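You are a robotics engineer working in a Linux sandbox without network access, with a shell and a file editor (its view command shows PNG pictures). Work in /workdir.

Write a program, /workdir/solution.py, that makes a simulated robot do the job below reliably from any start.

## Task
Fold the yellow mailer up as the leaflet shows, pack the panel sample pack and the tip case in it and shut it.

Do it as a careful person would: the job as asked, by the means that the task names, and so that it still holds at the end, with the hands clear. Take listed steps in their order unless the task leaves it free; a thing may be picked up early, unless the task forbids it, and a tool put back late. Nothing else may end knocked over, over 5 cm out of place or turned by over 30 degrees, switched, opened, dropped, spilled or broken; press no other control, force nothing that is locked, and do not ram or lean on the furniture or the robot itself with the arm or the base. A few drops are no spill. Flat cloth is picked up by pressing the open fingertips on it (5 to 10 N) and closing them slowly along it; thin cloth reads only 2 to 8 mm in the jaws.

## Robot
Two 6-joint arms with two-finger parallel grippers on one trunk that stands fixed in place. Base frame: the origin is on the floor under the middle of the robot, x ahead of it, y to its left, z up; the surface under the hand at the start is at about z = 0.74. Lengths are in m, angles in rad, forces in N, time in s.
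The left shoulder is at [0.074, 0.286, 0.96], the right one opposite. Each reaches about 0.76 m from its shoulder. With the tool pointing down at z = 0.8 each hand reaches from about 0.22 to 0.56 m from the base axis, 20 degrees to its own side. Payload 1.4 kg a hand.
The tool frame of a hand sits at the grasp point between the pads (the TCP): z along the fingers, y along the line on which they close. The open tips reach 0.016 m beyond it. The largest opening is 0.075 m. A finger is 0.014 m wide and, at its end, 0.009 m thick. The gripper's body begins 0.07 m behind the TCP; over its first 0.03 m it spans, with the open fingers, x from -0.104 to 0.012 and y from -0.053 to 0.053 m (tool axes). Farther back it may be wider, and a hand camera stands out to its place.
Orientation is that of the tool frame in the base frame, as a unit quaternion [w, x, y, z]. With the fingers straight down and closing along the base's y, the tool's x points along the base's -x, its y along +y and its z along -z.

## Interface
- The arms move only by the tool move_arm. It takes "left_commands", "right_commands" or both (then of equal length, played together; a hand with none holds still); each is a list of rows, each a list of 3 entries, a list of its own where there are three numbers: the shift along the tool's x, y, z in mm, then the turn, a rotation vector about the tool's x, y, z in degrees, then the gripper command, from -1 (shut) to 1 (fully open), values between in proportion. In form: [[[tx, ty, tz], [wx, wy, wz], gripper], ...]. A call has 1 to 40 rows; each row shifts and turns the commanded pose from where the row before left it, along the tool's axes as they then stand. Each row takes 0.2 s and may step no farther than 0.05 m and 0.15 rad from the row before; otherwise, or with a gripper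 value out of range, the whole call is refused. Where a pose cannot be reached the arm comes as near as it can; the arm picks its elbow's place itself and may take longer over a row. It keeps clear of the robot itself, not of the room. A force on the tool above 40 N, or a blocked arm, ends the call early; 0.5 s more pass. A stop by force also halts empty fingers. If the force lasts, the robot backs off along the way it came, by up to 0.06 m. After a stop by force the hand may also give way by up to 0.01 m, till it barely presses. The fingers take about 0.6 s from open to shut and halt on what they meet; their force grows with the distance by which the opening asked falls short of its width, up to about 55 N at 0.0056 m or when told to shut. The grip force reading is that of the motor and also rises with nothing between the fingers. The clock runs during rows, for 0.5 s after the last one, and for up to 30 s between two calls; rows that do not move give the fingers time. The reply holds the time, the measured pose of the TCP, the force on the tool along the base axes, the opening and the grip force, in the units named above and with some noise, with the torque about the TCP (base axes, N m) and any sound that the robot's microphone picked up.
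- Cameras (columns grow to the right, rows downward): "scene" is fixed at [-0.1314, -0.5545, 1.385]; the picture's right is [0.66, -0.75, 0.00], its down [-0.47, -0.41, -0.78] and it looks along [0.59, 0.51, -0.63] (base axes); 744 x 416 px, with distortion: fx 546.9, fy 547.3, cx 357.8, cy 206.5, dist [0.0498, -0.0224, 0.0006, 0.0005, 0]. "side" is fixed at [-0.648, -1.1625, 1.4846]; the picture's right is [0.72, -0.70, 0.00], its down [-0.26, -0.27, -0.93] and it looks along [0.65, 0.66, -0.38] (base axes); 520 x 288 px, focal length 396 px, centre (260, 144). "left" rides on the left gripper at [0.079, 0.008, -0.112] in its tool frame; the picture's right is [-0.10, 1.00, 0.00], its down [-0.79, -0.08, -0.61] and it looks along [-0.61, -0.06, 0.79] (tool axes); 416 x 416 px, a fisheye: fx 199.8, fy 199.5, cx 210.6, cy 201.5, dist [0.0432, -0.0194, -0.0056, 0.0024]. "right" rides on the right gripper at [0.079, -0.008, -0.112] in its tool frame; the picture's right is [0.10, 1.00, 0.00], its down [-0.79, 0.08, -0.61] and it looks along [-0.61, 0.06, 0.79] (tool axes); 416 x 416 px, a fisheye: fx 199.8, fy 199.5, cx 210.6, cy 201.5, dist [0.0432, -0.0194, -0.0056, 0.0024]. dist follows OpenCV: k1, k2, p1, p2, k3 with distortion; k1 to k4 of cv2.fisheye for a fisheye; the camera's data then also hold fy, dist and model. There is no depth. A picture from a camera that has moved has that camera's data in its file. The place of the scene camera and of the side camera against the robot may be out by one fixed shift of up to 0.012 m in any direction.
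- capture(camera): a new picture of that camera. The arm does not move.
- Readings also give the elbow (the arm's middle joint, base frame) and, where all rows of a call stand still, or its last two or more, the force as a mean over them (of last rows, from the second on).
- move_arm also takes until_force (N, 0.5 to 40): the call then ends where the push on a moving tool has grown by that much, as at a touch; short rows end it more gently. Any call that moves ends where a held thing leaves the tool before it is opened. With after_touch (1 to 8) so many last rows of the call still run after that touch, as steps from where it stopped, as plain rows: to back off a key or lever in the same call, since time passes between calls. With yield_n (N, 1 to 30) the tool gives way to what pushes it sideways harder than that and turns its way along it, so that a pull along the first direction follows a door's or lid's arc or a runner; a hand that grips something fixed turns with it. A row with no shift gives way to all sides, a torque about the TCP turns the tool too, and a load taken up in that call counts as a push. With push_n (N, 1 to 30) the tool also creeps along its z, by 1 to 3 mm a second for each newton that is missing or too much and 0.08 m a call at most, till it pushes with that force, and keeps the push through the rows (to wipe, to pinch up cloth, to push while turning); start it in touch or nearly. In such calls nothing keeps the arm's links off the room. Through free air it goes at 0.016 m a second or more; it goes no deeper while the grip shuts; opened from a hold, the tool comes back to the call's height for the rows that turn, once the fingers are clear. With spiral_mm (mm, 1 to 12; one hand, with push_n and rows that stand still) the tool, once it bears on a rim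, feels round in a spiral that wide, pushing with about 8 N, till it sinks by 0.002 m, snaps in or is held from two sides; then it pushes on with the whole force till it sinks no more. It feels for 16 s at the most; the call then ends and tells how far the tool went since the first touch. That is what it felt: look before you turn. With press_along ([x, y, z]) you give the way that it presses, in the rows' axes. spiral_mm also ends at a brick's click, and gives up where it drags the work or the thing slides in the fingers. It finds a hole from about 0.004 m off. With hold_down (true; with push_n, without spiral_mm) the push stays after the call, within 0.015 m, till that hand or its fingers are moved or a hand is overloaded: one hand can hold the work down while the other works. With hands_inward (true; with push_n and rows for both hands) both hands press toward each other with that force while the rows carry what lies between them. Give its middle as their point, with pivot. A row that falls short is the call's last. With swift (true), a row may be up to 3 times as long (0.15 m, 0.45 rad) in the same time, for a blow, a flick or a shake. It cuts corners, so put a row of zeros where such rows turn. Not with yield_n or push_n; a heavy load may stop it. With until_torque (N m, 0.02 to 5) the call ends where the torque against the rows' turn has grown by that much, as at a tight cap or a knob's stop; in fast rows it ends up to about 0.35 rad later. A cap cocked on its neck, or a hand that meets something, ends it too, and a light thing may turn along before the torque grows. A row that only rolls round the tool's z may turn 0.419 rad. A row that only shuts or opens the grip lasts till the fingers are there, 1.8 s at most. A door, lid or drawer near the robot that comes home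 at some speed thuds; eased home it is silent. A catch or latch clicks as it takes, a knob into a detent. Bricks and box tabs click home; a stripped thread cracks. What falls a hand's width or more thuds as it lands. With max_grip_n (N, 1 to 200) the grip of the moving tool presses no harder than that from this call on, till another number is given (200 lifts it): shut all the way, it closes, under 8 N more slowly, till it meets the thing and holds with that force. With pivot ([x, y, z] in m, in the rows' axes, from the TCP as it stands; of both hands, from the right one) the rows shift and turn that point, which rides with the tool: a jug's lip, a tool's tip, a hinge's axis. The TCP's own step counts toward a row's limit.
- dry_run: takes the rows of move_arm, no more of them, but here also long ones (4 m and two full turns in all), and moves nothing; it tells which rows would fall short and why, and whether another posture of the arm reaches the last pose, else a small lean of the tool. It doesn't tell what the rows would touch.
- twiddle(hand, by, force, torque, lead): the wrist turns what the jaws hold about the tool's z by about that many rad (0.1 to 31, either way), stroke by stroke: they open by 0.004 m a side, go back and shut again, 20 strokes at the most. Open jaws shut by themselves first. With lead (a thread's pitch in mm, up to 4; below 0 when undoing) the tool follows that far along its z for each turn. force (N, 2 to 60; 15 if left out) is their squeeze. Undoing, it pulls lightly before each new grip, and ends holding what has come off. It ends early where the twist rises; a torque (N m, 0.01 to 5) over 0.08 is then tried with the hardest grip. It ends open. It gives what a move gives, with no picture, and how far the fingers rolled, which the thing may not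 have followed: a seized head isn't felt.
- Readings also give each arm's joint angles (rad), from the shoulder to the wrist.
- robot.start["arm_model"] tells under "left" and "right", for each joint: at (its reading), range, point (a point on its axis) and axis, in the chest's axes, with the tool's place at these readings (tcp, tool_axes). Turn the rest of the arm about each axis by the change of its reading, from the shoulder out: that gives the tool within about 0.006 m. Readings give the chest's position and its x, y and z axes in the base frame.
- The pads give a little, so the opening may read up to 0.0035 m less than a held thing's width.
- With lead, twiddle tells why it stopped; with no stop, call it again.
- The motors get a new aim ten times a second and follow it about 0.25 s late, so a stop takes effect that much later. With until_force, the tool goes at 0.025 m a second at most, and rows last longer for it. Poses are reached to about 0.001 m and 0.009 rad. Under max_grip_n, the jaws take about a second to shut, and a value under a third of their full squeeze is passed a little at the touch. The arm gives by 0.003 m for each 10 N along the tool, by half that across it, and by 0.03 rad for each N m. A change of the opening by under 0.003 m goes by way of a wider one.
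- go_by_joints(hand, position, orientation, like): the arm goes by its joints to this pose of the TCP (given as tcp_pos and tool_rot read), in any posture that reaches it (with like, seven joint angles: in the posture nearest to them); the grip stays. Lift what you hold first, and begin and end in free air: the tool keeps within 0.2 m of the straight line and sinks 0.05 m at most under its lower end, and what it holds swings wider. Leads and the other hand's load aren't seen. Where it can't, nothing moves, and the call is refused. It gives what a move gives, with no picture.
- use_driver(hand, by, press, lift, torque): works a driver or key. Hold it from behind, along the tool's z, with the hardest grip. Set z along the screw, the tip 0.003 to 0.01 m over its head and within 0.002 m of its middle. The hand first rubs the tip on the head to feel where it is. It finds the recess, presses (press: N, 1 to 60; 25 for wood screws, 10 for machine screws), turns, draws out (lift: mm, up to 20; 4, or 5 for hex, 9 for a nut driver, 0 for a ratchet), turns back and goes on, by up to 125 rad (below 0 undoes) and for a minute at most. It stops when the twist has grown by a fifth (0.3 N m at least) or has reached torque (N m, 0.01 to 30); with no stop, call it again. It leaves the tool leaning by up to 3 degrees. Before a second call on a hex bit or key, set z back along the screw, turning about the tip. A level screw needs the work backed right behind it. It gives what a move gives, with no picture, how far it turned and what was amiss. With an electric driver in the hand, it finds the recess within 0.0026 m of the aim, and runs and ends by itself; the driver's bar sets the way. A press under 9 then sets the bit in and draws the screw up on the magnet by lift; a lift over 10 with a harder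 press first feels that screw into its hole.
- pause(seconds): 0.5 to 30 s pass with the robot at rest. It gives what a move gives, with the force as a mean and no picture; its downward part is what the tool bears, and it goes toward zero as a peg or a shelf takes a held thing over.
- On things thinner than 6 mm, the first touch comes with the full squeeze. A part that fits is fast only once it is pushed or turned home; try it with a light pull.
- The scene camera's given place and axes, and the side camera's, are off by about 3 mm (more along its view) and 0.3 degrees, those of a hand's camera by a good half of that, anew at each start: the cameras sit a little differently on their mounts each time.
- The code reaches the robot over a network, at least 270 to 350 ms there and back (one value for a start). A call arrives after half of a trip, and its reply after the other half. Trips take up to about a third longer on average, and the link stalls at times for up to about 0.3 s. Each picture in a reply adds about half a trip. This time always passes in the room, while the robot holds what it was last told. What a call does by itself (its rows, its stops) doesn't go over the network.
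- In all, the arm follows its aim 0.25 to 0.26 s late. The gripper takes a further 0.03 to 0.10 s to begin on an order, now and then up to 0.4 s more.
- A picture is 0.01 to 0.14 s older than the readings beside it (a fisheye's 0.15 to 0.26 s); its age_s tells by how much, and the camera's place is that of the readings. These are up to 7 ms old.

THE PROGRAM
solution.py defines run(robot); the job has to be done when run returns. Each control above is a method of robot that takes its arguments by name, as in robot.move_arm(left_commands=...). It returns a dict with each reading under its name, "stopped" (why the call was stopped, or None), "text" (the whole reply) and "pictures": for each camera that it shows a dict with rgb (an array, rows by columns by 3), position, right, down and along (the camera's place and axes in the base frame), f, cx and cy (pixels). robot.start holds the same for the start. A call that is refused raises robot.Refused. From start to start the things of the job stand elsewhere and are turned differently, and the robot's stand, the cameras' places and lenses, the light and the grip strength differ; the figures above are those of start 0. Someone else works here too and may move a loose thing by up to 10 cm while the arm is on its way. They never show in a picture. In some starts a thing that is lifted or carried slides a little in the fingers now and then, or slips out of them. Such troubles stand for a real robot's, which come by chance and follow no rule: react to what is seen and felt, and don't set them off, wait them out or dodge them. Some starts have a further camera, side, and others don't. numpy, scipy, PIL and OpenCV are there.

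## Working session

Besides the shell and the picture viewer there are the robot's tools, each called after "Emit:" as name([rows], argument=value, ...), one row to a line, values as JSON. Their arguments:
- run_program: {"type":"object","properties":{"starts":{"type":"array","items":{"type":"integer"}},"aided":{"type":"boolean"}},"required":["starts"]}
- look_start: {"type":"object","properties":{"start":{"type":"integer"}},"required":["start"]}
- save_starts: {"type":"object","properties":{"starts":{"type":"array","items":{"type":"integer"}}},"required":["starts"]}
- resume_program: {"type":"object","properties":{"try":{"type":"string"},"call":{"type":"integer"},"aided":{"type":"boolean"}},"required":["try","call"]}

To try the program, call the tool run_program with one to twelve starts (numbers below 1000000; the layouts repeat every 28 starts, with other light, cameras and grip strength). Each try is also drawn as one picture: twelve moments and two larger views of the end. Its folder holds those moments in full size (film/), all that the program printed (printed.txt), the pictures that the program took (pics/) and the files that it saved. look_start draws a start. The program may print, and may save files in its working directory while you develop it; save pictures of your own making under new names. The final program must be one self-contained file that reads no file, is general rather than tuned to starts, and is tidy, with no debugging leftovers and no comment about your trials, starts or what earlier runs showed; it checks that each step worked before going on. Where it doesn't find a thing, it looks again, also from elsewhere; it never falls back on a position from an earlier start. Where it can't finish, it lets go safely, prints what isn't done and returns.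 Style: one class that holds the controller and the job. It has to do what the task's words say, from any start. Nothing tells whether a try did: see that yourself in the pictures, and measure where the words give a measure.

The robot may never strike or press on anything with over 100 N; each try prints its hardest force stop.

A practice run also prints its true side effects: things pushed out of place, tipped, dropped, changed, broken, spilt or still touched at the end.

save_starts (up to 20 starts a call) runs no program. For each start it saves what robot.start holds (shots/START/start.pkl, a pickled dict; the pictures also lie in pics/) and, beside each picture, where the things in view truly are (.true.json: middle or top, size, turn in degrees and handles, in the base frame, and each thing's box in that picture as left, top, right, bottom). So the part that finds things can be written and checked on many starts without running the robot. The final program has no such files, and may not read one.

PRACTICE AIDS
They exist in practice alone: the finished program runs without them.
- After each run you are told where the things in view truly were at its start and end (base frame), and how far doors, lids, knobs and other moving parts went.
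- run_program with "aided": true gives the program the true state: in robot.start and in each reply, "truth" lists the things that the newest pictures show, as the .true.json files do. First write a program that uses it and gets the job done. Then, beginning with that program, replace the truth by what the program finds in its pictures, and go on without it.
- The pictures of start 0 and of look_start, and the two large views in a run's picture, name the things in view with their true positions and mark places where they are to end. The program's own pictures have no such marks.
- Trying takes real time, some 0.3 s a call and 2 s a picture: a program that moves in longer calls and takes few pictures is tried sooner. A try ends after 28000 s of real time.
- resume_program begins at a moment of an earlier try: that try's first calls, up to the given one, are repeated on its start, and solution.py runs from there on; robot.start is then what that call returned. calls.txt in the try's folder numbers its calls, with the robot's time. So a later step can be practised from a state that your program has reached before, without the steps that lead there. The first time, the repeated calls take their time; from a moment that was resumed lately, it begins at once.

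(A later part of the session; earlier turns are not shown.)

```bash
cd /workdir && cat src/f_hold*
```

```text
    # ------------------------------------------------------------------ holding and moving the box

    def note(self, *what):
        pass

    def look(self, side, touched=()):
        return self.match(self.snap(side), touched)

    def watch(self, side, angles=(), shift=3, yaw=2.5):
        """Look again after a touch that has left creases at about these angles: name -> (angle, spread)."""
        for name in self.loose_creases():
            self.loosen(FOLD + INDEX[name], 1.5 if self.angle(name) > 15 else .4)
        for name, (angle, spread) in dict(angles).items():
            self.expect(name, angle, spread)
        self.box_may_have_moved(shift, yaw)
        if self.look(side, list(angles)) > .16:
            raise Mishap("the mailer does not look as it should")

    def vantage(self, side, height, swings=(0,), lean=(0, 0), aside=0, over=None):
        """A pose in reach that is nearly over the box, or over a point of the table, and the room that it has."""
        middle = (apply(self.box(), (0, 40 if self.angle("back") < 30 else 0, 0)) if over is None else over) + UP * height
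        bearing = np.degrees(np.arctan2(*(self.arms[side]["points"][0] - middle)[1::-1]))
        shifts = lattice(np.arange(-100, 201, 20), np.arange(-100, 101, 20), 0).reshape(-1, 3)
        poses = np.vstack([planar(*middle, bearing) @ planar(*shifts.T, 0) @ tool((0, aside, 0), swing, lean) for swing in swings])
        rooms = np.minimum(self.ease(side, poses), self.hand_room(side, poses, 75) - 15)
        best = np.argmax(4 * np.minimum(rooms, 25) - np.tile(np.linalg.norm(shifts, axis=1), len(swings)))
        return poses[best], rooms[best]

    def overlook(self, first=1):
        """With both hands free, see from high up how the box stands, and search the table for it if need be."""
        for side in HAND:
            self.let_go(side)
        for side, pose in [(first, None), (-first, None), *self.viewpoints()]:
            view, room = self.vantage(side, 215, (0, 45, -45)) if pose is None else (pose, 1)
            if room < 0:
                continue
            self.park(-side)
            self.travel(side, view, 75)
            shot, known = self.snap(side), (self.state.copy(), self.cov.copy())
            if pose is not None:
                self.state = self.search(shot, 340, 180)[0]
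            self.box_may_have_moved(5, 3)
            for name in self.loose_creases():
                self.loosen(FOLD + INDEX[name], 4 if self.angle(name) > 15 else 1)
            if self.match(shot, self.loose_creases()) < .08 and shot["card"][self.outline(shot, self.state)].sum() > 1500:
                return
            self.state, self.cov = known
        raise Mishap("the mailer is not in sight")

    def approach(self, side, pose, opening, *creases):
        """Go to a pose near the box, and make sure from there that the box, and these creases, still stand as they did."""
        before = self.box()
        self.travel(side, pose, opening)
        self.watch(side, {name: (self.angle(name), 5) for name in creases}, 1.5, 1)
        if self.apart(before, self.box()) > 30:
            raise Mishap("the mailer has moved")

    def posed(self, angles):
        """The panels' frames with some creases at other angles."""
        state = self.state.copy()
        for name, angle in angles.items():
            state[FOLD + INDEX[name]] = angle
        return self.panel_frames(state)

    def pin(self, side, place, lean, force):
        """Press the card onto the table with shut fingertips, and keep pressing."""
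        self.let_go(side)
        pose = lambda height: self.at((side * place[0], place[1], height), 90 - 90 * side, (side * lean[0], lean[1]))
        self.approach(side, pose(70), 0)
        near = pose(CARD + 5 + np.hypot(*lean) / 7)
        self.move(side, near, step=15)
        self.settle(side, near)
        self.holding[side] = "pin", side
        self.press_down(side, force)
        self.note("pinned", side)

    def clasp(self, side, grip, thinnest=.9, thickest=7):
        """Shut the jaws, and check that they hold card."""
        self.stay(side, 4, 0, max_grip_n=200)
        self.holding[side] = grip
        self.note(grip[0], side)
        if not thinnest < self.width(side) < thickest:
            raise Mishap(f"the {HAND[side]} hand missed the {grip[0]}")

    def grip_poses(self, kind, end, outward=1):
        """Poses in the box frame by which a hand comes to hold one end of the box, with its camera outward (1) or inward (-1)."""
        if kind == "wall":
            y, lean = (-15, 40) if self.angle("tuck") > 30 else (-8, 33)
            return [tool((85 * end, y, z), -90, (0, -lean)) for z in (85, 35)]
        if kind == "upright front":
            start, last = (tool((38 * end, -54 - 24 / np.tan(np.radians(angle)), 24), 90 - 90 * end, (27 * end, angle - 90))
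                           for angle in (np.clip(self.angle("front"), 70, 90), 84))
            return [start @ frame(place=(0, 0, -75)), start, last]
        upright = tool(((56 - 6 * outward) * end, -54, 20), 90 - 90 * end * outward)
        return [frame(place=(0, -27, z)) @ upright for z in (68, -12)] + [leaning(LOW * (kind == "low front")) @ upright]

    def grip_room(self, side, grip, boxes):
        """How well a grip can be taken with the box at each of the poses."""
        return np.min([self.ease(side, boxes @ pose) for pose in self.grip_poses(*grip)], 0)

    def take(self, side, kind, end=None, outward=1):
        """Have the hand hold the box, by one of its grips."""
        grip = kind, side if end is None else end, outward
        if self.holding.get(side) != grip:
            if kind not in ("ear", "lid") and self.grip_room(side, grip, self.box()) < -12:
                raise Mishap(f"the {kind} is out of the {HAND[side]} hand's reach")
            self.let_go(side)
            if "front" in kind or -side not in self.holding:
                self.park(-side)
            {"front": self.grip_front, "low front": self.grip_front, "upright front": self.grip_astride, "wall": self.grip_astride,
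             "ear": self.grip_back_ear, "lid": self.grip_lid}[kind](side, grip)

    def let_go(self, side, angles=()):
        """Open the jaws and draw the hand clear of what it holds."""
        if self.holding.get(side, (None,))[0] in ITEMS and self.holds(side):
            self.rise(side, 110)
            self.travel(side, raised(self.holding[side][1], 50))
            return self.set_down(side, raised(self.holding[side][1], 1), 60, 16)
        kind = self.holding.pop(side, (None,))[0]
        if kind in ITEMS:
            self.items.pop(kind, None)
            self.last_seen[kind] = np.r_[self.true_pose(side)[:2, 3], self.state[BOX][2]]
            self.stay(side, 3, 75, max_grip_n=200)
        elif kind == "front":
            self.rebase(side)
            pose, out = self.true_pose(side), -self.box()[:3, 1]
            self.move(side, (pose, 12), (frame(place=out * 6) @ pose, 40), (frame(place=out * 22) @ pose, 72), step=6)
            angles = {"front": (48, 11), **dict(angles)}
        elif kind not in (None, "pin"):
            self.stay(side, 3, 34)
        if kind:
            self.rebase(side)
            clear = self.true_pose(side) @ frame(place=(0, 0, -50 if kind in ("lid", "wall") else -62))
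            self.move(side, clear, raised(clear, {"lid": 60, "wall": 30}.get(kind, 20)), step=15)
            self.watch(side, angles)

    def grip_front(self, side, grip):
        """Take the half raised front wall from above; it comes into line with the jaws as they close and rise with its edge."""
        def astride(angle, slack):
            cos, sin = polar(angle)
            depth = min(58.4 * (polar(start)[1] + max(sin - polar(max(start, 58))[1], 0)) - 6, 40)
            span = (depth * cos + CARD) / sin
            shift = leaning(lean * (angle - start) / (90 - start)) @ frame(place=(0, span / 2 - 58.4 * cos, 58.4 * sin - depth - 20))
            return self.box() @ shift @ self.grip_poses("front", *grip[1:])[-1], min(span + slack, 75)

        start, lean = min(self.angle("front"), 85), LOW * (grip[0] == "low front")
        self.approach(side, raised(astride(start, 24)[0], 80), astride(start, 24)[1], "front")
        start = min(self.angle("front"), 85)
        self.move(side, astride(start, 24))
        self.settle(side, astride(start, 24)[0], 2)
        self.move(side, astride(start, 10), astride(start, 2))
        self.move(side, *[astride(angle, -1) for angle in np.linspace(start, 90, 13)], astride(90, 0), astride(90, 0), max_grip_n=12)
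        self.note("astride", side)
        self.stay(side, 2, 9)
        self.move(side, self.box() @ self.grip_poses(*grip)[-1], step=4)
        self.clasp(side, grip)
        self.watch(side, {"front": (90 - lean, 4)}, 6)

    def grip_astride(self, side, grip):
        """Take a finished side wall, or the creased front wall, from above."""
        self.approach(side, self.box() @ self.grip_poses(*grip)[0], 36)
        goals = [self.box() @ pose for pose in self.grip_poses(*grip)]
        self.move(side, *goals)
        self.settle(side, goals[-1], 1.2)
        if grip[0] == "wall":
            return self.clasp(side, grip, 4, 14)
        self.clasp(side, grip)
        self.watch(side, {"front": (84, 3)})

    def grip_back_ear(self, side, grip):
        """Take a back ear, bring the back wall upright by it and press the box down."""
        def astride(angle):
            ear = self.posed({"back": angle, "back ear" + END[side]: 90})[INDEX["back ear" + END[side]]]
            return self.at(apply(ear, (side * 117, 84, CARD / 2)), -90, (0, 47 - angle))

        self.approach(side, raised(astride(self.angle("back")) @ frame(place=(0, 0, -50)), 30), 32)
        start = self.angle("back")
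        self.move(side, astride(start) @ frame(place=(0, 0, -50)), astride(start))
        self.settle(side, astride(start), 1.5)
        self.clasp(side, grip)
        self.move(side, *[raised(astride(angle), 2) for angle in np.linspace(start, 85, 3)], step=6)
        self.press_down(side, 6)
        self.watch(side, {"back": (87, 3), "back ear" + END[side]: (90, 2)})
        self.trim_back(side)

    def trim_back(self, side):
        """Have the back wall a little short of upright, where a side flap can pass the lid and go in."""
        for _ in range(3):
            self.note("trim", side)
            if 85 < self.angle("back") < 89.3:
                return
            hinge = self.box() @ frame(place=(0, 54, 0))
            self.rebase(side)
            turned = hinge @ frame(turn((np.radians(86.5 - self.angle("back")), 0, 0))) @ inverse(hinge)
            self.move(side, raised(turned @ self.true_pose(side), 3))
            self.press_down(side, 6)
            self.watch(side, {"back": (87, 2.5)})

    def at_lid(self, side, out, up, inward, lean):
        """Pose of a hand that comes from the side, with its jaws across the lid's plane."""
        lid = self.panel_frames(self.state)[INDEX["lid"]] @ frame(turn((-np.pi / 2, 0, 0)), (0, 113.1, CARD / 2))
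        return self.box() @ lid @ tool((side * out, -inward, up), 90 - 90 * side, (side * lean, 0))

    def grip_lid(self, side, grip):
        """Take the upright lid from the side, over its flat wing."""
        self.approach(side, self.at_lid(side, 120, 125, 0, 62), 36)
        self.move(side, self.at_lid(side, 112, 110, 0, 62), self.at_lid(side, 100, 68, 0, 66), self.at_lid(side, 64, 50, 0, 66))
        self.settle(side, self.at_lid(side, 64, 50, 0, 66), 1.5)
        self.clasp(side, grip)

    def carry(self, side, way):
        """Slide the box, which the hand holds, through places (x, y, z, yaw). If it catches, it forces the jaws open."""
        self.park(-side)
        self.rebase(side)
        hold, places, width = inverse(self.box()) @ self.true_pose(side), np.vstack([self.state[BOX], *way]), self.width(side)
        places[:, 3] = np.unwrap(places[:, 3], period=360)
        places[1:-1] = (places[:-2] + 2 * places[1:-1] + places[2:]) / 4
        goals = [raised(planar(*place), 4) @ hold for place in places] + [planar(*places[-1]) @ hold]
        for first in range(0, len(goals), 3):
            self.move(side, *goals[first:first + 3], step=12)
            if self.width(side) > width + 3:
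                self.tried["blocked"] += 1
                self.move(side, *goals[first:first + 2][::-1], planar(*places[max(first - 1, 0)]) @ hold, step=12)
                self.placed(side, hold)
                raise Mishap("the mailer has caught on something")
        self.placed(side, hold)

    def placed(self, side, hold, angles=()):
        """Take the box's place from the hand that holds it, and check it in a picture."""
        self.set_box(self.true_pose(side) @ inverse(hold))
        self.watch(side, angles, 4)
        self.note("placed", side)
        if self.width(side) < .9:
            raise Mishap("the mailer has slipped out")

    def grips(self):
        """The ways in which the box can be moved as it is now: hand and grip."""
        held = [grip[0] for grip in self.holding.values()]
        if self.locked:
            return [(side, ("wall", side, 1)) for side in self.locked if self.lid_slope() > 70]
        if self.angle("front") > 65 and "front" not in held:
            return [(side, ("upright front", side, 1)) for side in HAND]
        kind = "front" if "front" in held or self.beam_room(self.state[BOX][None])[0] > -2 else "low front"
        return [(side, (kind, end, outward)) for side in HAND for end in HAND for outward in (1, -1)]

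    def bring(self, step, side, favourite=None, load=None):
        """Slide the box to where there is room for a step, if need be by one grip after another and with items put aside."""
        def judge(places):
            away = np.abs(wrap(places[:, 3] + 90))
            costs = 3000 + 10 * away
            if (away < 66).any():
                costs[away < 66] = self.fitness(step, side, places[away < 66], load)[1]
            return costs

        def uncovered(hand, grip, places):
            ease = self.ease(hand, planar(*places.T) @ self.grip_poses("front", *grip[1:])[-1])
            return 40 * np.maximum(12 - self.beam_room(places), 0) + 40 * np.maximum(6 - ease, 0)

        carried = 0
        for _ in range(9):
            if self.tried["search"] < 3:
                self.tried["search"] += not self.find_items()
            cost = judge(self.state[BOX][None])[0]
            plans = [(cost + 25 - 50 * carried, 0, (), [])]
            usable = [(hand, grip) for hand, grip in self.grips() if self.holding.get(hand) == grip or self.grip_room(hand, grip, self.box()) > 0]
            for hand, grip in usable * int(cost > 30):
                price, way = self.route(hand, grip, partial(uncovered, hand, grip) if grip[0] == "low front" else judge)
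                plans += [(price + 25 * (self.holding.get(hand) != grip) + 25 * (hand != favourite), hand, grip, way)] * bool(way)
            price, hand, grip, way = min(plans)
            if cost > 330 and self.grips() and (not usable or usable[0][1][0] == "low front" and price > 400):
                self.shove()
                continue
            needed = [apply(planar(*place), self.footprint(1)) for place in way[2:]]
            needed = np.vstack(needed + [apply(planar(*[self.state[BOX], *way][-1]), self.step_points(step, side, 1))])
            busy = self.distances(np.vstack([needed, apply(self.box(), self.footprint(1))]))
            awkward = [name for name in self.items if self.item_room(needed, *set(ITEMS) - {name}).min() < 5
                       or step == "book" and not self.moves[name] and self.best_grip(name, True, "mailer")[0] < 3 < self.best_grip(name, False)[0]]
            if step != "pack" and any(self.stage(name, busy) for name in awkward):
                continue
            if not way:
                break
            self.take(hand, *grip)
            self.carry(hand, way)
            if grip[0] == "low front":
                self.holding[hand] = "front", *grip[1:]
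                self.turn_front(hand, 90)
            else:
                carried += 1
        self.note("room %s %.0f %s" % (step, self.fitness(step, side, self.state[BOX][None], load)[0][0], self.state[BOX].round()))

    def turn_front(self, side, *angles):
        """Turn the front wall, which the hand holds, through some angles."""
        self.rebase(side)
        flat = leaning(self.angle("front")) @ inverse(self.box()) @ self.true_pose(side)
        stops = np.r_[self.angle("front"), angles]
        self.move(side, *[self.box() @ leaning(-angle) @ flat for angle in np.linspace(stops[:-1], stops[1:], 7).T.ravel()], step=4)
        self.watch(side, {"front": (angles[-1], 4)}, 5)

    def shove(self):
        """Push the box toward a place where its front wall can be raised, or where it can be taken hold of."""
        def merit(boxes):
            places = np.c_[boxes[:, :3, 3], heading(boxes)]
            if self.angle("front") < 31:
                reach = self.levers(boxes, [30])[1].max(0)
            else:
                grips = [(hand, (grip[0].replace("low ", ""), *grip[1:])) for hand, grip in self.grips()]
                reach = np.minimum(np.max([self.grip_room(*grip, boxes) for grip in grips], 0), self.beam_room(places) + 10)
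            return 4 * np.minimum(reach, 20) + 3 * np.minimum(self.least(self.room(self.cells()), places, self.footprint()), 5)

        for side in HAND:
            self.let_go(side)
        if self.locked:
            rim, middle, gyration, height = (self.edge_owner == 0) & ~self.edge_cut & (self.edge_normal[:, 1] < -.5), 10, 60, 15
        else:
            lying = self.folded(self.panel_frames(self.state), self.edge_owner, self.edge_point)[:, 2] < 5
            rim, middle, gyration, height = lying & self.edge_cut & (self.panel_at(self.edge_point + 25 * self.edge_normal) < 0), 55, 120, 0
        side = self.nudge(self.box(), self.edge_point[rim][::2], self.edge_normal[rim][::2], (0, middle, CARD / 2), gyration, merit, height)
        self.box_may_have_moved(25, 8)
        self.overlook(side)

    def nudge(self, pose, points, normals, middle, gyration, merit, height=0):
        """Push a thing along the table, at that point of its rim which brings it nearest to a pose of high merit."""
        goals = pose @ planar(*lattice(np.arange(-120, 121, 20), np.arange(-120, 121, 20), 0, np.arange(-45, 46, 15)).reshape(-1, 4).T)
        pushes, arms = -50 * normals, points - middle
        spins = np.cross(arms, pushes)[:, 2] / (gyration ** 2 + (arms ** 2).sum(1))
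        ends = pose @ planar(*(points + pushes).T, np.degrees(spins)) @ planar(*(-points).T, 0)
        marks = [(gyration, 0, 0), (-gyration, 0, 0)]
        far = np.linalg.norm(apply(ends, marks)[:, None] - apply(goals, marks), axis=-1).mean(-1)
        values, plans = (merit(goals) - far).max(1) + merit(ends) / 10, []
        points, ways = apply(pose, points * (1, 1, 0)), -normals @ pose[:3, :3].T
        for side in HAND:
            strokes, costs = [], []
            for point, way, value in zip(points, ways, values):
                bearing = np.degrees(np.arctan2(*(self.arms[side]["points"][0] - point)[1::-1]))
                shifts = np.array([frame(place=way * along + UP * up) for along, up in ((-20 - height, 60), (-20 - height, 7), (46, 7))])
                for lean in [size * way[:2] for size in (7, 18)] + [size * polar(bearing) for size in (25, 42) if height]:
                    strokes += [shifts @ tool(point, facing, lean) for facing in bearing + np.arange(-100, 101, 25)]
                    costs += [np.linalg.norm(lean) / 10 - value] * 9
            strokes = np.array(strokes)
            rooms = self.ease(side, strokes).min(1)
            costs = np.array(costs) - np.minimum(rooms, 15) / 3
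            fit = (index for index in np.argsort(costs) if rooms[index] > 2 and self.hand_room(side, strokes[index, 1], 0) > 3)
            plans += [(costs[index], side, strokes[index]) for index in islice(fit, 1)]
        if not plans:
            raise Mishap("no place to push at is in reach")
        _, side, (above, start, end) = min(plans)
        self.park(-side)
        self.travel(side, above, 0)
        self.move(side, start)
        self.settle(side, start)
        self.push(side, 7, 3)
        shift = frame(place=end[:3, 3] - start[:3, 3])
        self.play(side, [(blend(self.command[side], shift @ self.command[side], k / 14), 0) for k in range(1, 15)],
                  push_n=3, press_along=self.downward(side))
        self.note("nudged", side)
        self.rise(side, 60)
        return side
```

```bash
cd /workdir && cat src/f_zfold*
```

```text
    # ------------------------------------------------------------------ folding

    def touching(self, name, angles, flat, facing, lean, gap=0.0):
        """Pose of a hand whose shut fingers touch a panel's outer face, with their tip over a point of the flat blank."""
        panel = self.posed(angles)[INDEX[name]]
        pose = tool(apply(panel, (*flat, 0)), facing, lean)
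        up, wide, thick = lattice(np.linspace(0, 1, 43), np.linspace(0, 1, 7), (-1, 1)).reshape(-1, 3).T
        fingers = np.c_[-7 - 78 * up + (14 + 83 * up) * wide, thick * (9 + 14 * up), TIP - 84 * up]
        points = apply(inverse(panel) @ pose, fingers)
        family = np.flatnonzero(RIDES[:, INDEX[name]])
        pose[:3, 3] -= panel[:3, 2] * (gap + points[np.isin(self.panel_at(points), family), 2].max())
        return self.box() @ pose

    def levers(self, boxes, rolls=(30, 45)):
        """The ways to lever the front wall up (hand, place along it, facing, roll), and the room of each for each box pose."""
        ways = [(side, x, facing, roll) for side in HAND for x in (-62, -35, 35, 62) for facing in (0, 180) for roll in rolls]
        return ways, np.array([np.min([self.item_room(apply(boxes, (x, -120, 0))) - 12]
                                      + [self.ease(side, boxes @ tool((x, y, z), facing, (0, lean)))
                                         for y, z, lean in ((-83, 50, 0), (-83, 2, -2), (-65, 22, roll))], 0) for side, x, facing, roll in ways])

    def raise_front(self):
        """Get the front wall off the table, far enough to take hold of it. A way that gains little is less liked the next time."""
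        ways, rooms = self.levers(self.box(), (30, 45) if self.angle("back") < 30 else [30])
        if rooms.max() < 4:
            return self.shove()
        merits = [min(room, 12) + way[3] / 3 - abs(way[1]) / 15 - 4 * self.tried[way[:3]] - 100 * (room < 4) for room, way in zip(rooms, ways)]
        way, before = ways[np.argmax(merits)], self.angle("front")
        self.tried[way[:3]] += 1
        self.lever_front(*way)
        self.tried[way[:3]] -= self.angle("front") > before + 5

    def lever_front(self, side, x, facing, roll):
        """Pin the floor with one finger, catch the front wall's edge with the other and roll the hand."""
        out, up = 58.4 * polar(self.angle("front"))
        opening, outer = out + (1 if up < 4 else 5), 1 if facing == 0 else -1
        pose = lambda gap, z: self.at((x, -54 - out - gap, z), facing, (0, -2), outer * opening / 2)
        self.park(-side)
        self.approach(side, pose(4, 50 + up), opening)
        near = pose(opening - out + .6, 8)
        self.move(side, near)
        self.settle(side, near)
        force = self.touch_down(side, 24 if up < 4 else 15)
        self.stay(side, 7, 0, push_n=force, max_grip_n=6)
        self.note("shut", side, outer * opening / 2)
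        pivot = frame(place=(0, -outer * (self.width(side) / 2 + 9), TIP))
        rolled = lambda angle: pivot @ frame(turn((np.radians(-outer * angle), 0, 0))) @ inverse(pivot)
        pace, most = ((5, 17), (2.5, 12), (1.5, 9))[min(self.tried["stiff"], 2)]
        force = np.clip(force + 27 - self.strain(side), 9, most)
        try:
            self.play(side, [(self.command[side] @ rolled(angle), 0) for angle in np.arange(pace, roll + 1, pace)], push_n=force,
                      max_grip_n=min(force, 12 if up < 15 else 7), press_along=(self.downward(side) @ rolled(roll / 3)[:3, :3]).tolist())
            self.wait(1.5)
        except Mishap:
            self.tried["stiff"] += 1
        self.note("roll", side, outer * self.width(side) / 2)
        start, width, (_, back, lift) = self.command[side], self.width(side), (inverse(self.box()) @ self.true_pose(side))[:3, :3]
        self.play(side, [(start @ frame(place=lift * (8 + 6 * k) + back * min(4 + 4 * k, 10)), min(75, width + 4 * k)) for k in range(6)], max_grip_n=200)
        self.rise(side, 75)
        self.note("lifted", side)
        self.watch(side, {"front": (.5 * (self.angle("front") + roll), 12)}, 7)

    def crease_back(self):
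        """One hand pins the back wall while the other, which holds the front wall, shuts the blank like a book."""
        def swung(angle, lean, radius):
            out, up = radius * polar(angle)
            return self.box() @ frame(turn((-np.radians(lean), 0, 0)), (0, 54 - out, up)) @ frame(place=(0, 54, 0)) @ hold

        def swing(start, end, **options):
            goals = [swung(*goal) for goal in np.linspace(start, end, int(np.abs(np.subtract(end, start)).max() / 8) + 2)[1:]]
            self.move(side, *goals, step=8, **options)
            self.note("swing%d" % end[0], side)

        def reached():
            """Where the floor's front crease has got to: how far behind the back one, and how high."""
            return apply(inverse(self.box()) @ self.true_pose(side) @ inverse(hold), (0, -54, 0))[1:] - (54, 0)

        if self.angle("front") < 31:
            return self.raise_front()
        side = self.better_side("book")
        self.bring("book", side, side)
        self.take(side, "front")
        self.pin(-side, (60, 100), (38, 14), 18)
        self.rebase(side)
        hold, pressing = inverse(self.box()) @ self.true_pose(side), lambda: dict(push_n=9, press_along=self.downward(side))
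        swing((0, 0, 108), (106, 12, 106))
        led = 106
        while reached()[0] < 8 and led < 125:
            swing((led, 12, 106), (led + 6, 12, 106))
            led += 6
        self.push(side, 3, 7, hold_down=True)
        self.rebase(-side)
        self.move(-side, self.true_pose(-side) @ frame(place=(0, 0, -30)), self.at((-side * 115, 114, 85), 90 + 90 * side, (-side * 34, 4)),
                  self.at((-side * 150, 115, 130), 90 + 90 * side, (-side * 30, -8)))
        del self.holding[-side]
        self.park(-side)
        self.note("left", side)
        swing((led, 12, 106), (128, 12, 106), **pressing())
        self.rebase(side)
        for led in (134, 140, 144, 148, 152, 156):
            if reached()[1] > 64:
                swing((led - 1, 12, 108), (led, 12, 108))
        self.wait(6)
        self.move(side, swung(120, 6, 118))
        self.rebase(side)
        swing((120, 6, 118), (92, -32, 112))
        self.push(side, 5, 8)
        swing((92, -32, 108), (55, -22, 108), **pressing())
        self.rebase(side)
        swing((55, -22, 108), (30, -10, 108))
        swing((30, -10, 108), (6, 0, 108))
        self.placed(side, hold, {"back": (68, 8), "front": (82, 6)})
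        if self.angle("back") > 45:
            self.bring("front", side, side)
            if self.holding.get(side, ("",))[0] == "front":
                upright = self.grip_poses(*self.holding[side])[-1]
                leans = [lean for lean in range(0, 33, 4) if self.ease(side, self.box() @ leaning(-lean) @ upright) > 0]
                self.turn_front(side, *[90 + max(leans, default=0)] * 2, 88)
            self.let_go(side, {"back": (68, 8)})

    def crease_front(self):
        """Bend the front wall far over, so that it springs back no farther than upright."""
        against = lambda angle, y=-99, gap=0: self.touching("front", {"front": angle}, (side * 55, y), 90 - 90 * side, (side * 30, 0), gap)
        if self.angle("front") < 32:
            return self.raise_front()
        side = self.better_side("book")
        self.bring("front", side)
        self.park(side)
        self.pin(-side, (62, 22), (30, -8), 25)
        self.approach(side, raised(against(self.angle("front"), -112, 8), 60), 0)
        start = self.angle("front")
        self.move(side, against(start, -112, 8))
        self.move(side, against(start + 10, -108), *[against(angle, np.interp(angle, (55, 90), (-108, -99)))
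                                                     for angle in (70, 90, 110, 125, 140, 155, 170) if angle > start + 15], step=6)
        self.push(side, 8, 6)
        self.note("over", side)
        self.wait(10)
        self.rebase(side)
        self.move(side, against(120), against(90), against(60, -108, 5), raised(against(60, -108, 5), 60))
        self.watch(side, {"front": (85, 8), "front ear+": (-12, 6), "front ear-": (-12, 6)})
        self.let_go(-side)

    def fold_ear(self, side, wall):
        """While the other hand holds the front wall, bend an ear so far in that it springs back to a right angle."""
        if self.holding.get(-side, ("",))[0] != "upright front" or self.fitness("ears", side, self.state[BOX][None])[0] < 0:
            self.bring("ears", side, -side)
        self.take(-side, "upright front")
        if wall == "front":
            return self.push_ear(side, wall, 158, 0, ((45, 110, 150), (-12, 0, 14)), 4)
        if self.angle("back ear" + END[side]) < 30:
            self.push_ear(side, wall, 75, -90, ((45, 75), (-15, -22)), .5)
        self.push_ear(side, wall, 158, 0, ((45, 100), (-20, -20)), 4)

    def push_ear(self, side, wall, most, facing, leans, dwell):
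        """With shut fingertips, push an ear round to an angle and come away again."""
        ear, start = wall + " ear" + END[side], self.angle(wall)

        def against(angle, gap=0):
            leaning, height = start, 20
            if wall == "back":
                leaning, height = np.interp(angle, (0, 25, 60, 100), (start, 84, 84, start + 2)), np.interp(angle, (45, 90), (28, 18))
            flat = (side * 123, (54 + height) * (1 if wall == "back" else -1))
            return self.touching(ear, {ear: angle, wall: start if gap > 6 else leaning}, flat, 90 + side * (facing - 90),
                                 (side * 43, np.interp(angle, *leans)), gap)

        beside = lambda angle: frame(place=self.box()[:3, 0] * side * 40) @ against(angle, 10)
        self.approach(side, raised(beside(self.angle(ear)), 70), 0, ear)
        first, rest = self.angle(ear), .58 * most - 2
        self.move(side, beside(first), against(first, 8))
        self.move(side, *[against(angle) for angle in np.arange(most, first + 5, -15)[::-1]], step=6)
        self.note(ear, side)
        self.wait(dwell)
        self.move(side, *[against(angle, 3) for angle in np.arange(most - 20, rest, -20)], against(rest, 7), step=8)
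        self.move(side, frame(place=self.box()[:3, 0] * side * 25) @ against(rest, 7))
        self.rise(side, 110)
        self.watch(side, {ear: (rest, 10), wall: (start, 5)})

    def rolled(self, side):
        return self.angle("outer" + END[side]) > 70 and self.angle("top" + END[side]) + self.angle("inner" + END[side]) > 165

    def roll_jaws(self, side, x, z, lean, opening, finger=-1):
        """A hand at a side flap, with the end of the inner (-1) or outer (1) finger's pad at that place."""
        return self.at((side * x, -8, z + 3), -90, (side * lean, -33), -finger * side * opening / 2), opening

    def roll_side(self, side):
        """Raise a side flap, bend it over the ears, pinch it together and press its tabs into their slots."""
        jaws, names = partial(self.roll_jaws, side), [part + END[side] for part in ("outer", "top", "inner")]
        self.bring("roll", side, -side)
        self.park(side)
        self.take(-side, "wall" if -side in self.locked else "ear")
        self.clicks, curl = 0, self.angle(names[1]) + self.angle(names[2])
        if self.rolled(side):
            self.approach(side, jaws(89, 85, 0, 36, 1)[0], 36, *names)
        else:
            (self.raise_curled if curl > 80 else self.raise_flap)(side)
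            self.move(side, jaws(90, 50, 35, 34, 1), jaws(89, 44, 20, 42, 1), step=4)
            self.note("over", side, -side * self.width(side) / 2)
            self.move(side, jaws(89, 36, 6, 38, 1), step=4)
        for _ in range(4):
            self.pinch_side(side)
            if self.rolled(side):
                self.seat_side(side)
            if side in self.locked or not self.rolled(side):
                return
            self.move(side, jaws(89, 85, 0, 36, 1))
            self.move(side, jaws(89, 36, 0, 36, 1))

    def raise_flap(self, side):
        """Tip the box to get the fingers under a side flap's edge, raise the flap and bend its upper part inward."""
        def under(angle, deep, gap=0.0):
            x, z = (88.2, 0) + 122.8 * polar(angle) - deep * polar(50) + (9 + deep / 6) * polar(-40)
            return jaws(x + gap, z + 2, 40, 0)

        jaws, outer = partial(self.roll_jaws, side), self.angle("outer" + END[side])
        start = max(outer, 20)
        if start > 55 or self.angle("top" + END[side]) + self.angle("inner" + END[side]) > 40:
            self.approach(side, raised(jaws(150, 86, 38, 44)[0], 30), 44)
            self.press_down(-side, 6)
            self.move(side, jaws(150, 86, 38, 44))
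        else:
            self.approach(side, raised(under(start, 30, 30)[0], 80), 0)
            self.rebase(-side)
            hold, edge = raised(self.true_pose(-side), 6), self.box() @ frame(place=(-side * 88.2, 0, 0))
            self.move(-side, hold, edge @ frame(turn((0, np.radians(-side * 11 * (outer < 18)), 0))) @ inverse(edge) @ hold)
            self.move(side, under(start, 30, 30), under(start, 30))
            self.move(-side, hold)
            self.press_down(-side, 6)
            self.move(side, *[under(*goal) for goal in ((30, 27), (40, 24), (48, 22), (57, 20)) if goal[0] > start], jaws(139, 85, 40, 0), step=6)
            self.note("raised", side)
        self.move(side, jaws(121, 86, 40, 20 + self.opening[side] / 2), jaws(104, 84, 36, 48), jaws(92, 82, 32, 60), step=6)
        self.note("upright", side, side * self.width(side) / 2)
        self.move(side, jaws(76, 79, 35, 58), jaws(64, 73, 35, 48), step=4)

    def raise_curled(self, side):
        """Bring a side flap that has come unrolled upright again, with the outer finger under its curl."""
        def behind(angle, opening, gap=0.0):
            x, z = (88.2, 1.4) + 61 * polar(angle) - min(4 + angle / 5, 12) * polar(55) + (9 if opening == 0 else 0) * polar(-35)
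            return self.roll_jaws(side, x + gap, max(z, 5), 35, opening, 1)

        start = min(self.angle("outer" + END[side]), 85)
        opening = 72 * (start > 35)
        self.approach(side, raised(behind(start, opening, 15)[0], 75), opening)
        self.press_down(-side, 6)
        self.move(side, behind(start, opening, 15))
        self.move(side, *[behind(angle, opening) for angle in np.linspace(start, 90, 6)], step=5)
        self.note("curled", side)
        if not opening:
            self.wait(4)
            self.move(side, behind(70, 0), behind(45, 0, 5), behind(35, 0, 15))
            self.rise(side, 100)
            raise Mishap("the side flap had come down")

    def pinch_side(self, side):
        """Pinch a rolled side wall together, and draw it downward while letting go."""
        jaws = partial(self.roll_jaws, side)
        self.move(side, jaws(89, 22, 0, 34, 1), jaws(89, 14, 0, 32, 1), step=3)
        self.rebase(side)
        self.move(side, jaws(89.5, 13, 0, 20, 1), jaws(89.5, 13, 0, 10, 1), step=1.5, max_grip_n=200)
        self.stay(side, 8, 0)
        self.note("pinched", side)
        self.move(side, *[(jaws(89.5, z, 0, 10, 1)[0], opening) for z, opening in ((6, 0), (5, 5), (-1, 10), (8, 14))], step=1)
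        self.move(side, jaws(89.5, 13, 0, 28, 1), step=1.5)
        self.rise(side, 85)
        self.watch(side, {"outer" + END[side]: (90, 3), "top" + END[side]: (78, 8), "inner" + END[side]: (102, 8)}, 5)

    def seat_side(self, side):
        """Press on a rolled side wall; it is locked once its tabs have clicked into the slots."""
        above = lambda z: self.at((side * 82.5, -8, z), -90, (0, -33))
        self.move(side, (above(85), 0), above(71))
        self.settle(side, above(71))
        self.touch_down(side, 18)
        self.note("seated", side)
        self.rise(side, 85)
        if self.clicks:
            self.locked.add(side)
            for name in ("front", "back", "front ear" + END[side], "back ear" + END[side]):
                self.expect(name, 90, 2)
        top, spread = (88, 3) if self.clicks else (74, 8)
        self.watch(side, {"outer" + END[side]: (90, 2), "top" + END[side]: (top, spread), "inner" + END[side]: (180 - top, spread)})

    def fold_wing(self, side):
        """Push a wing round with one finger of the open hand, then pinch it against the lid."""
        lean = 66 if self.angle("tuck") > 30 else 55

        def front_pad(out, inward, opening=48):
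            return self.at_lid(side, out, 44, inward - opening / 2, lean), opening

        self.bring("wing" if lean < 60 else "last wing", side, -side)
        self.take(-side, "wall")
        self.let_go(side)
        self.approach(side, raised(front_pad(115, -32)[0], 60), 48)
        self.move(side, front_pad(115, -30), front_pad(112, -22))
        self.move(side, front_pad(112, 26), front_pad(98, 36), front_pad(77, 35), step=6)
        self.note("wing90", side)
        self.move(side, front_pad(64, 28), front_pad(54, 21), step=6)
        self.move(side, front_pad(54, 10, 14), front_pad(54, 5, 4), step=3)
        self.wait(1)
        self.note("pinched", side)
        self.move(side, front_pad(54, 12, 20), step=3)
        self.rebase(side)
        self.move(side, front_pad(57, 24, 42), front_pad(65, 34, 52), front_pad(85, 38, 56), front_pad(112, 38, 56), step=6)
        self.rise(side, 150)
        self.watch(side, {"wing" + END[side]: (96, 8), "lid": (self.angle("lid"), 4)})

    def fold_tuck(self, side=1):
        """While the other hand holds the lid, bend the tuck flap forward as far as the folded wing lets it go."""
        against = lambda angle, reach=256, gap=0: self.touching("tuck", {"tuck": angle}, (0, reach), -90,
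                                                                (side * 15, np.interp(angle, (0, 60, 112), (-8, -5, -22))), gap)
        beside = lambda pose: frame(place=self.box()[:3, 0] * side * 120) @ pose
        self.bring("tuck", side)
        self.take(-side, "lid")
        self.let_go(side)
        self.approach(side, beside(against(0, 250, 10)), 0)
        self.move(side, beside(against(0, 250, 10)), against(0, 250, 10))
        self.lead[side], held = np.zeros(3), inverse(self.true_pose(-side))
        given = lambda: self.true_pose(-side) @ held
        for angle, kept in ((22, 1), (42, 1), (60, .8), (78, .55), (95, .3), (112, .3)):
            self.lead[side][:2] *= kept
            missed = self.follow(side, against(angle), 4, 45, given)
            self.note("t%d miss%.0f lead%s" % (angle, missed, (self.box()[:3, :3].T @ self.lead[side]).round()), side)
            if missed > 14:
                break
        self.wait(3)
        lid = given() @ self.box() @ self.panel_frames(self.state)[INDEX["lid"]]
        _, ahead, inward = apply(inverse(lid) @ self.true_pose(side), [(x, y, TIP) for x in (-7, 7) for y in (-9, 9)]).T
        rest = .56 * min(np.degrees(np.arctan2(inward, ahead - 217.6)).max(), angle + 8) - 2
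        self.note("reached %.0f" % ((rest + 2) / .56))
        self.move(side, *[against(back, 256, 3) for back in np.arange(angle - 20, rest, -20)], against(rest - 10, 256, 10), step=8)
        self.move(side, beside(against(rest - 10, 256, 10)))
        self.box_may_have_moved(6, 4)
        self.let_go(-side, {"tuck": (rest, 6)})
        self.watch(side, {"tuck": (rest, 7), "lid": (self.angle("lid"), 3)})

    def lid_slope(self):
        return 180 - self.angle("back") - self.angle("lid")

    def lid_jaws(self, side, place, pitch, opening):
        """Jaws across the lid's front edge, with the rear finger at a place."""
        tilted = frame(turn((np.radians(pitch), 0, 0)), place)
        return self.box() @ tilted @ tool((0, -opening / 2, 3), 90 - 90 * side, (side * 25, 0)), opening

    def shut_lid(self, side=1):
        """Astride the lid's front edge, one finger swings the lid down while the other keeps the tuck pushed in."""
        def spots(slope, tuck, ahead, behind):
            back = np.interp(slope, (88, 95), (87.5, 85))
            frames = self.posed({"back": back, "lid": 180 - back - slope, "tuck": tuck})
            return apply(frames[INDEX["tuck"]], (0, 217.6 + ahead, 0)), apply(frames[INDEX["lid"]], (0, 217.6 - behind, 0))

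        def vee(slope, tuck, ahead, behind):
            front, rear = spots(slope, tuck, ahead, behind)
            return self.lid_jaws(side, rear, np.degrees(np.arctan2(rear[2] - front[2], rear[1] - front[1])), np.linalg.norm(front - rear))

        on_lid = lambda slope, opening: self.lid_jaws(side, spots(slope, 90, 0, 30)[1], 2, opening)
        over = lambda height: self.lid_jaws(side, spots(self.lid_slope(), 90, 0, 0)[1] + (0, 13, height), 0, 46)
        self.bring("shut", side)
        self.park(-side)
        self.let_go(side)
        self.approach(side, frame(place=self.box()[:3, 0] * side * 110) @ over(45)[0], 46)
        slope = self.lid_slope()
        if slope > 70:
            self.move(side, over(45), over(25))
            self.settle(side, over(25)[0], 1.5)
            self.move(side, over(-7), step=4)
        else:
            astride, opening = vee(slope, self.angle("tuck"), 32, 24)
            self.move(side, over(45), (astride @ frame(place=(0, 0, -20)), opening))
            self.settle(side, astride @ frame(place=(0, 0, -20)), 1.5)
            self.move(side, astride, vee(slope, 90, 30, 22), vee(slope, 112, 30, 22), step=4)
        self.note("astride", side)
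        self.move(side, *[vee(*spot) for spot in ((88, 100, 30, 9), (75, 106, 30, 13), (60, 110, 30, 18), (48, 112, 30, 22))
                          if spot[0] < slope + 5], step=4)
        self.note("e48", side)
        self.lead[side] = np.zeros(3)
        self.follow(side, vee(36, 116, 30, 24), 2, 12)
        self.note("e36", side)
        self.follow(side, vee(25, 114, 30, 24), 3, 12)
        self.note("e25", side)
        self.move(side, vee(16, 102, 16, 30), step=3)
        self.note("e16", side)
        self.move(side, on_lid(12, 48), on_lid(10, 62), on_lid(3, 62), step=4)
        self.touch_down(side, 14)
        self.note("pressed", side)
        self.rise(side, 130)
        self.watch(side, {"back": (84, 2), "lid": (85, 10), "tuck": (95, 10)}, 6, 4)
        self.overlook(side)
```

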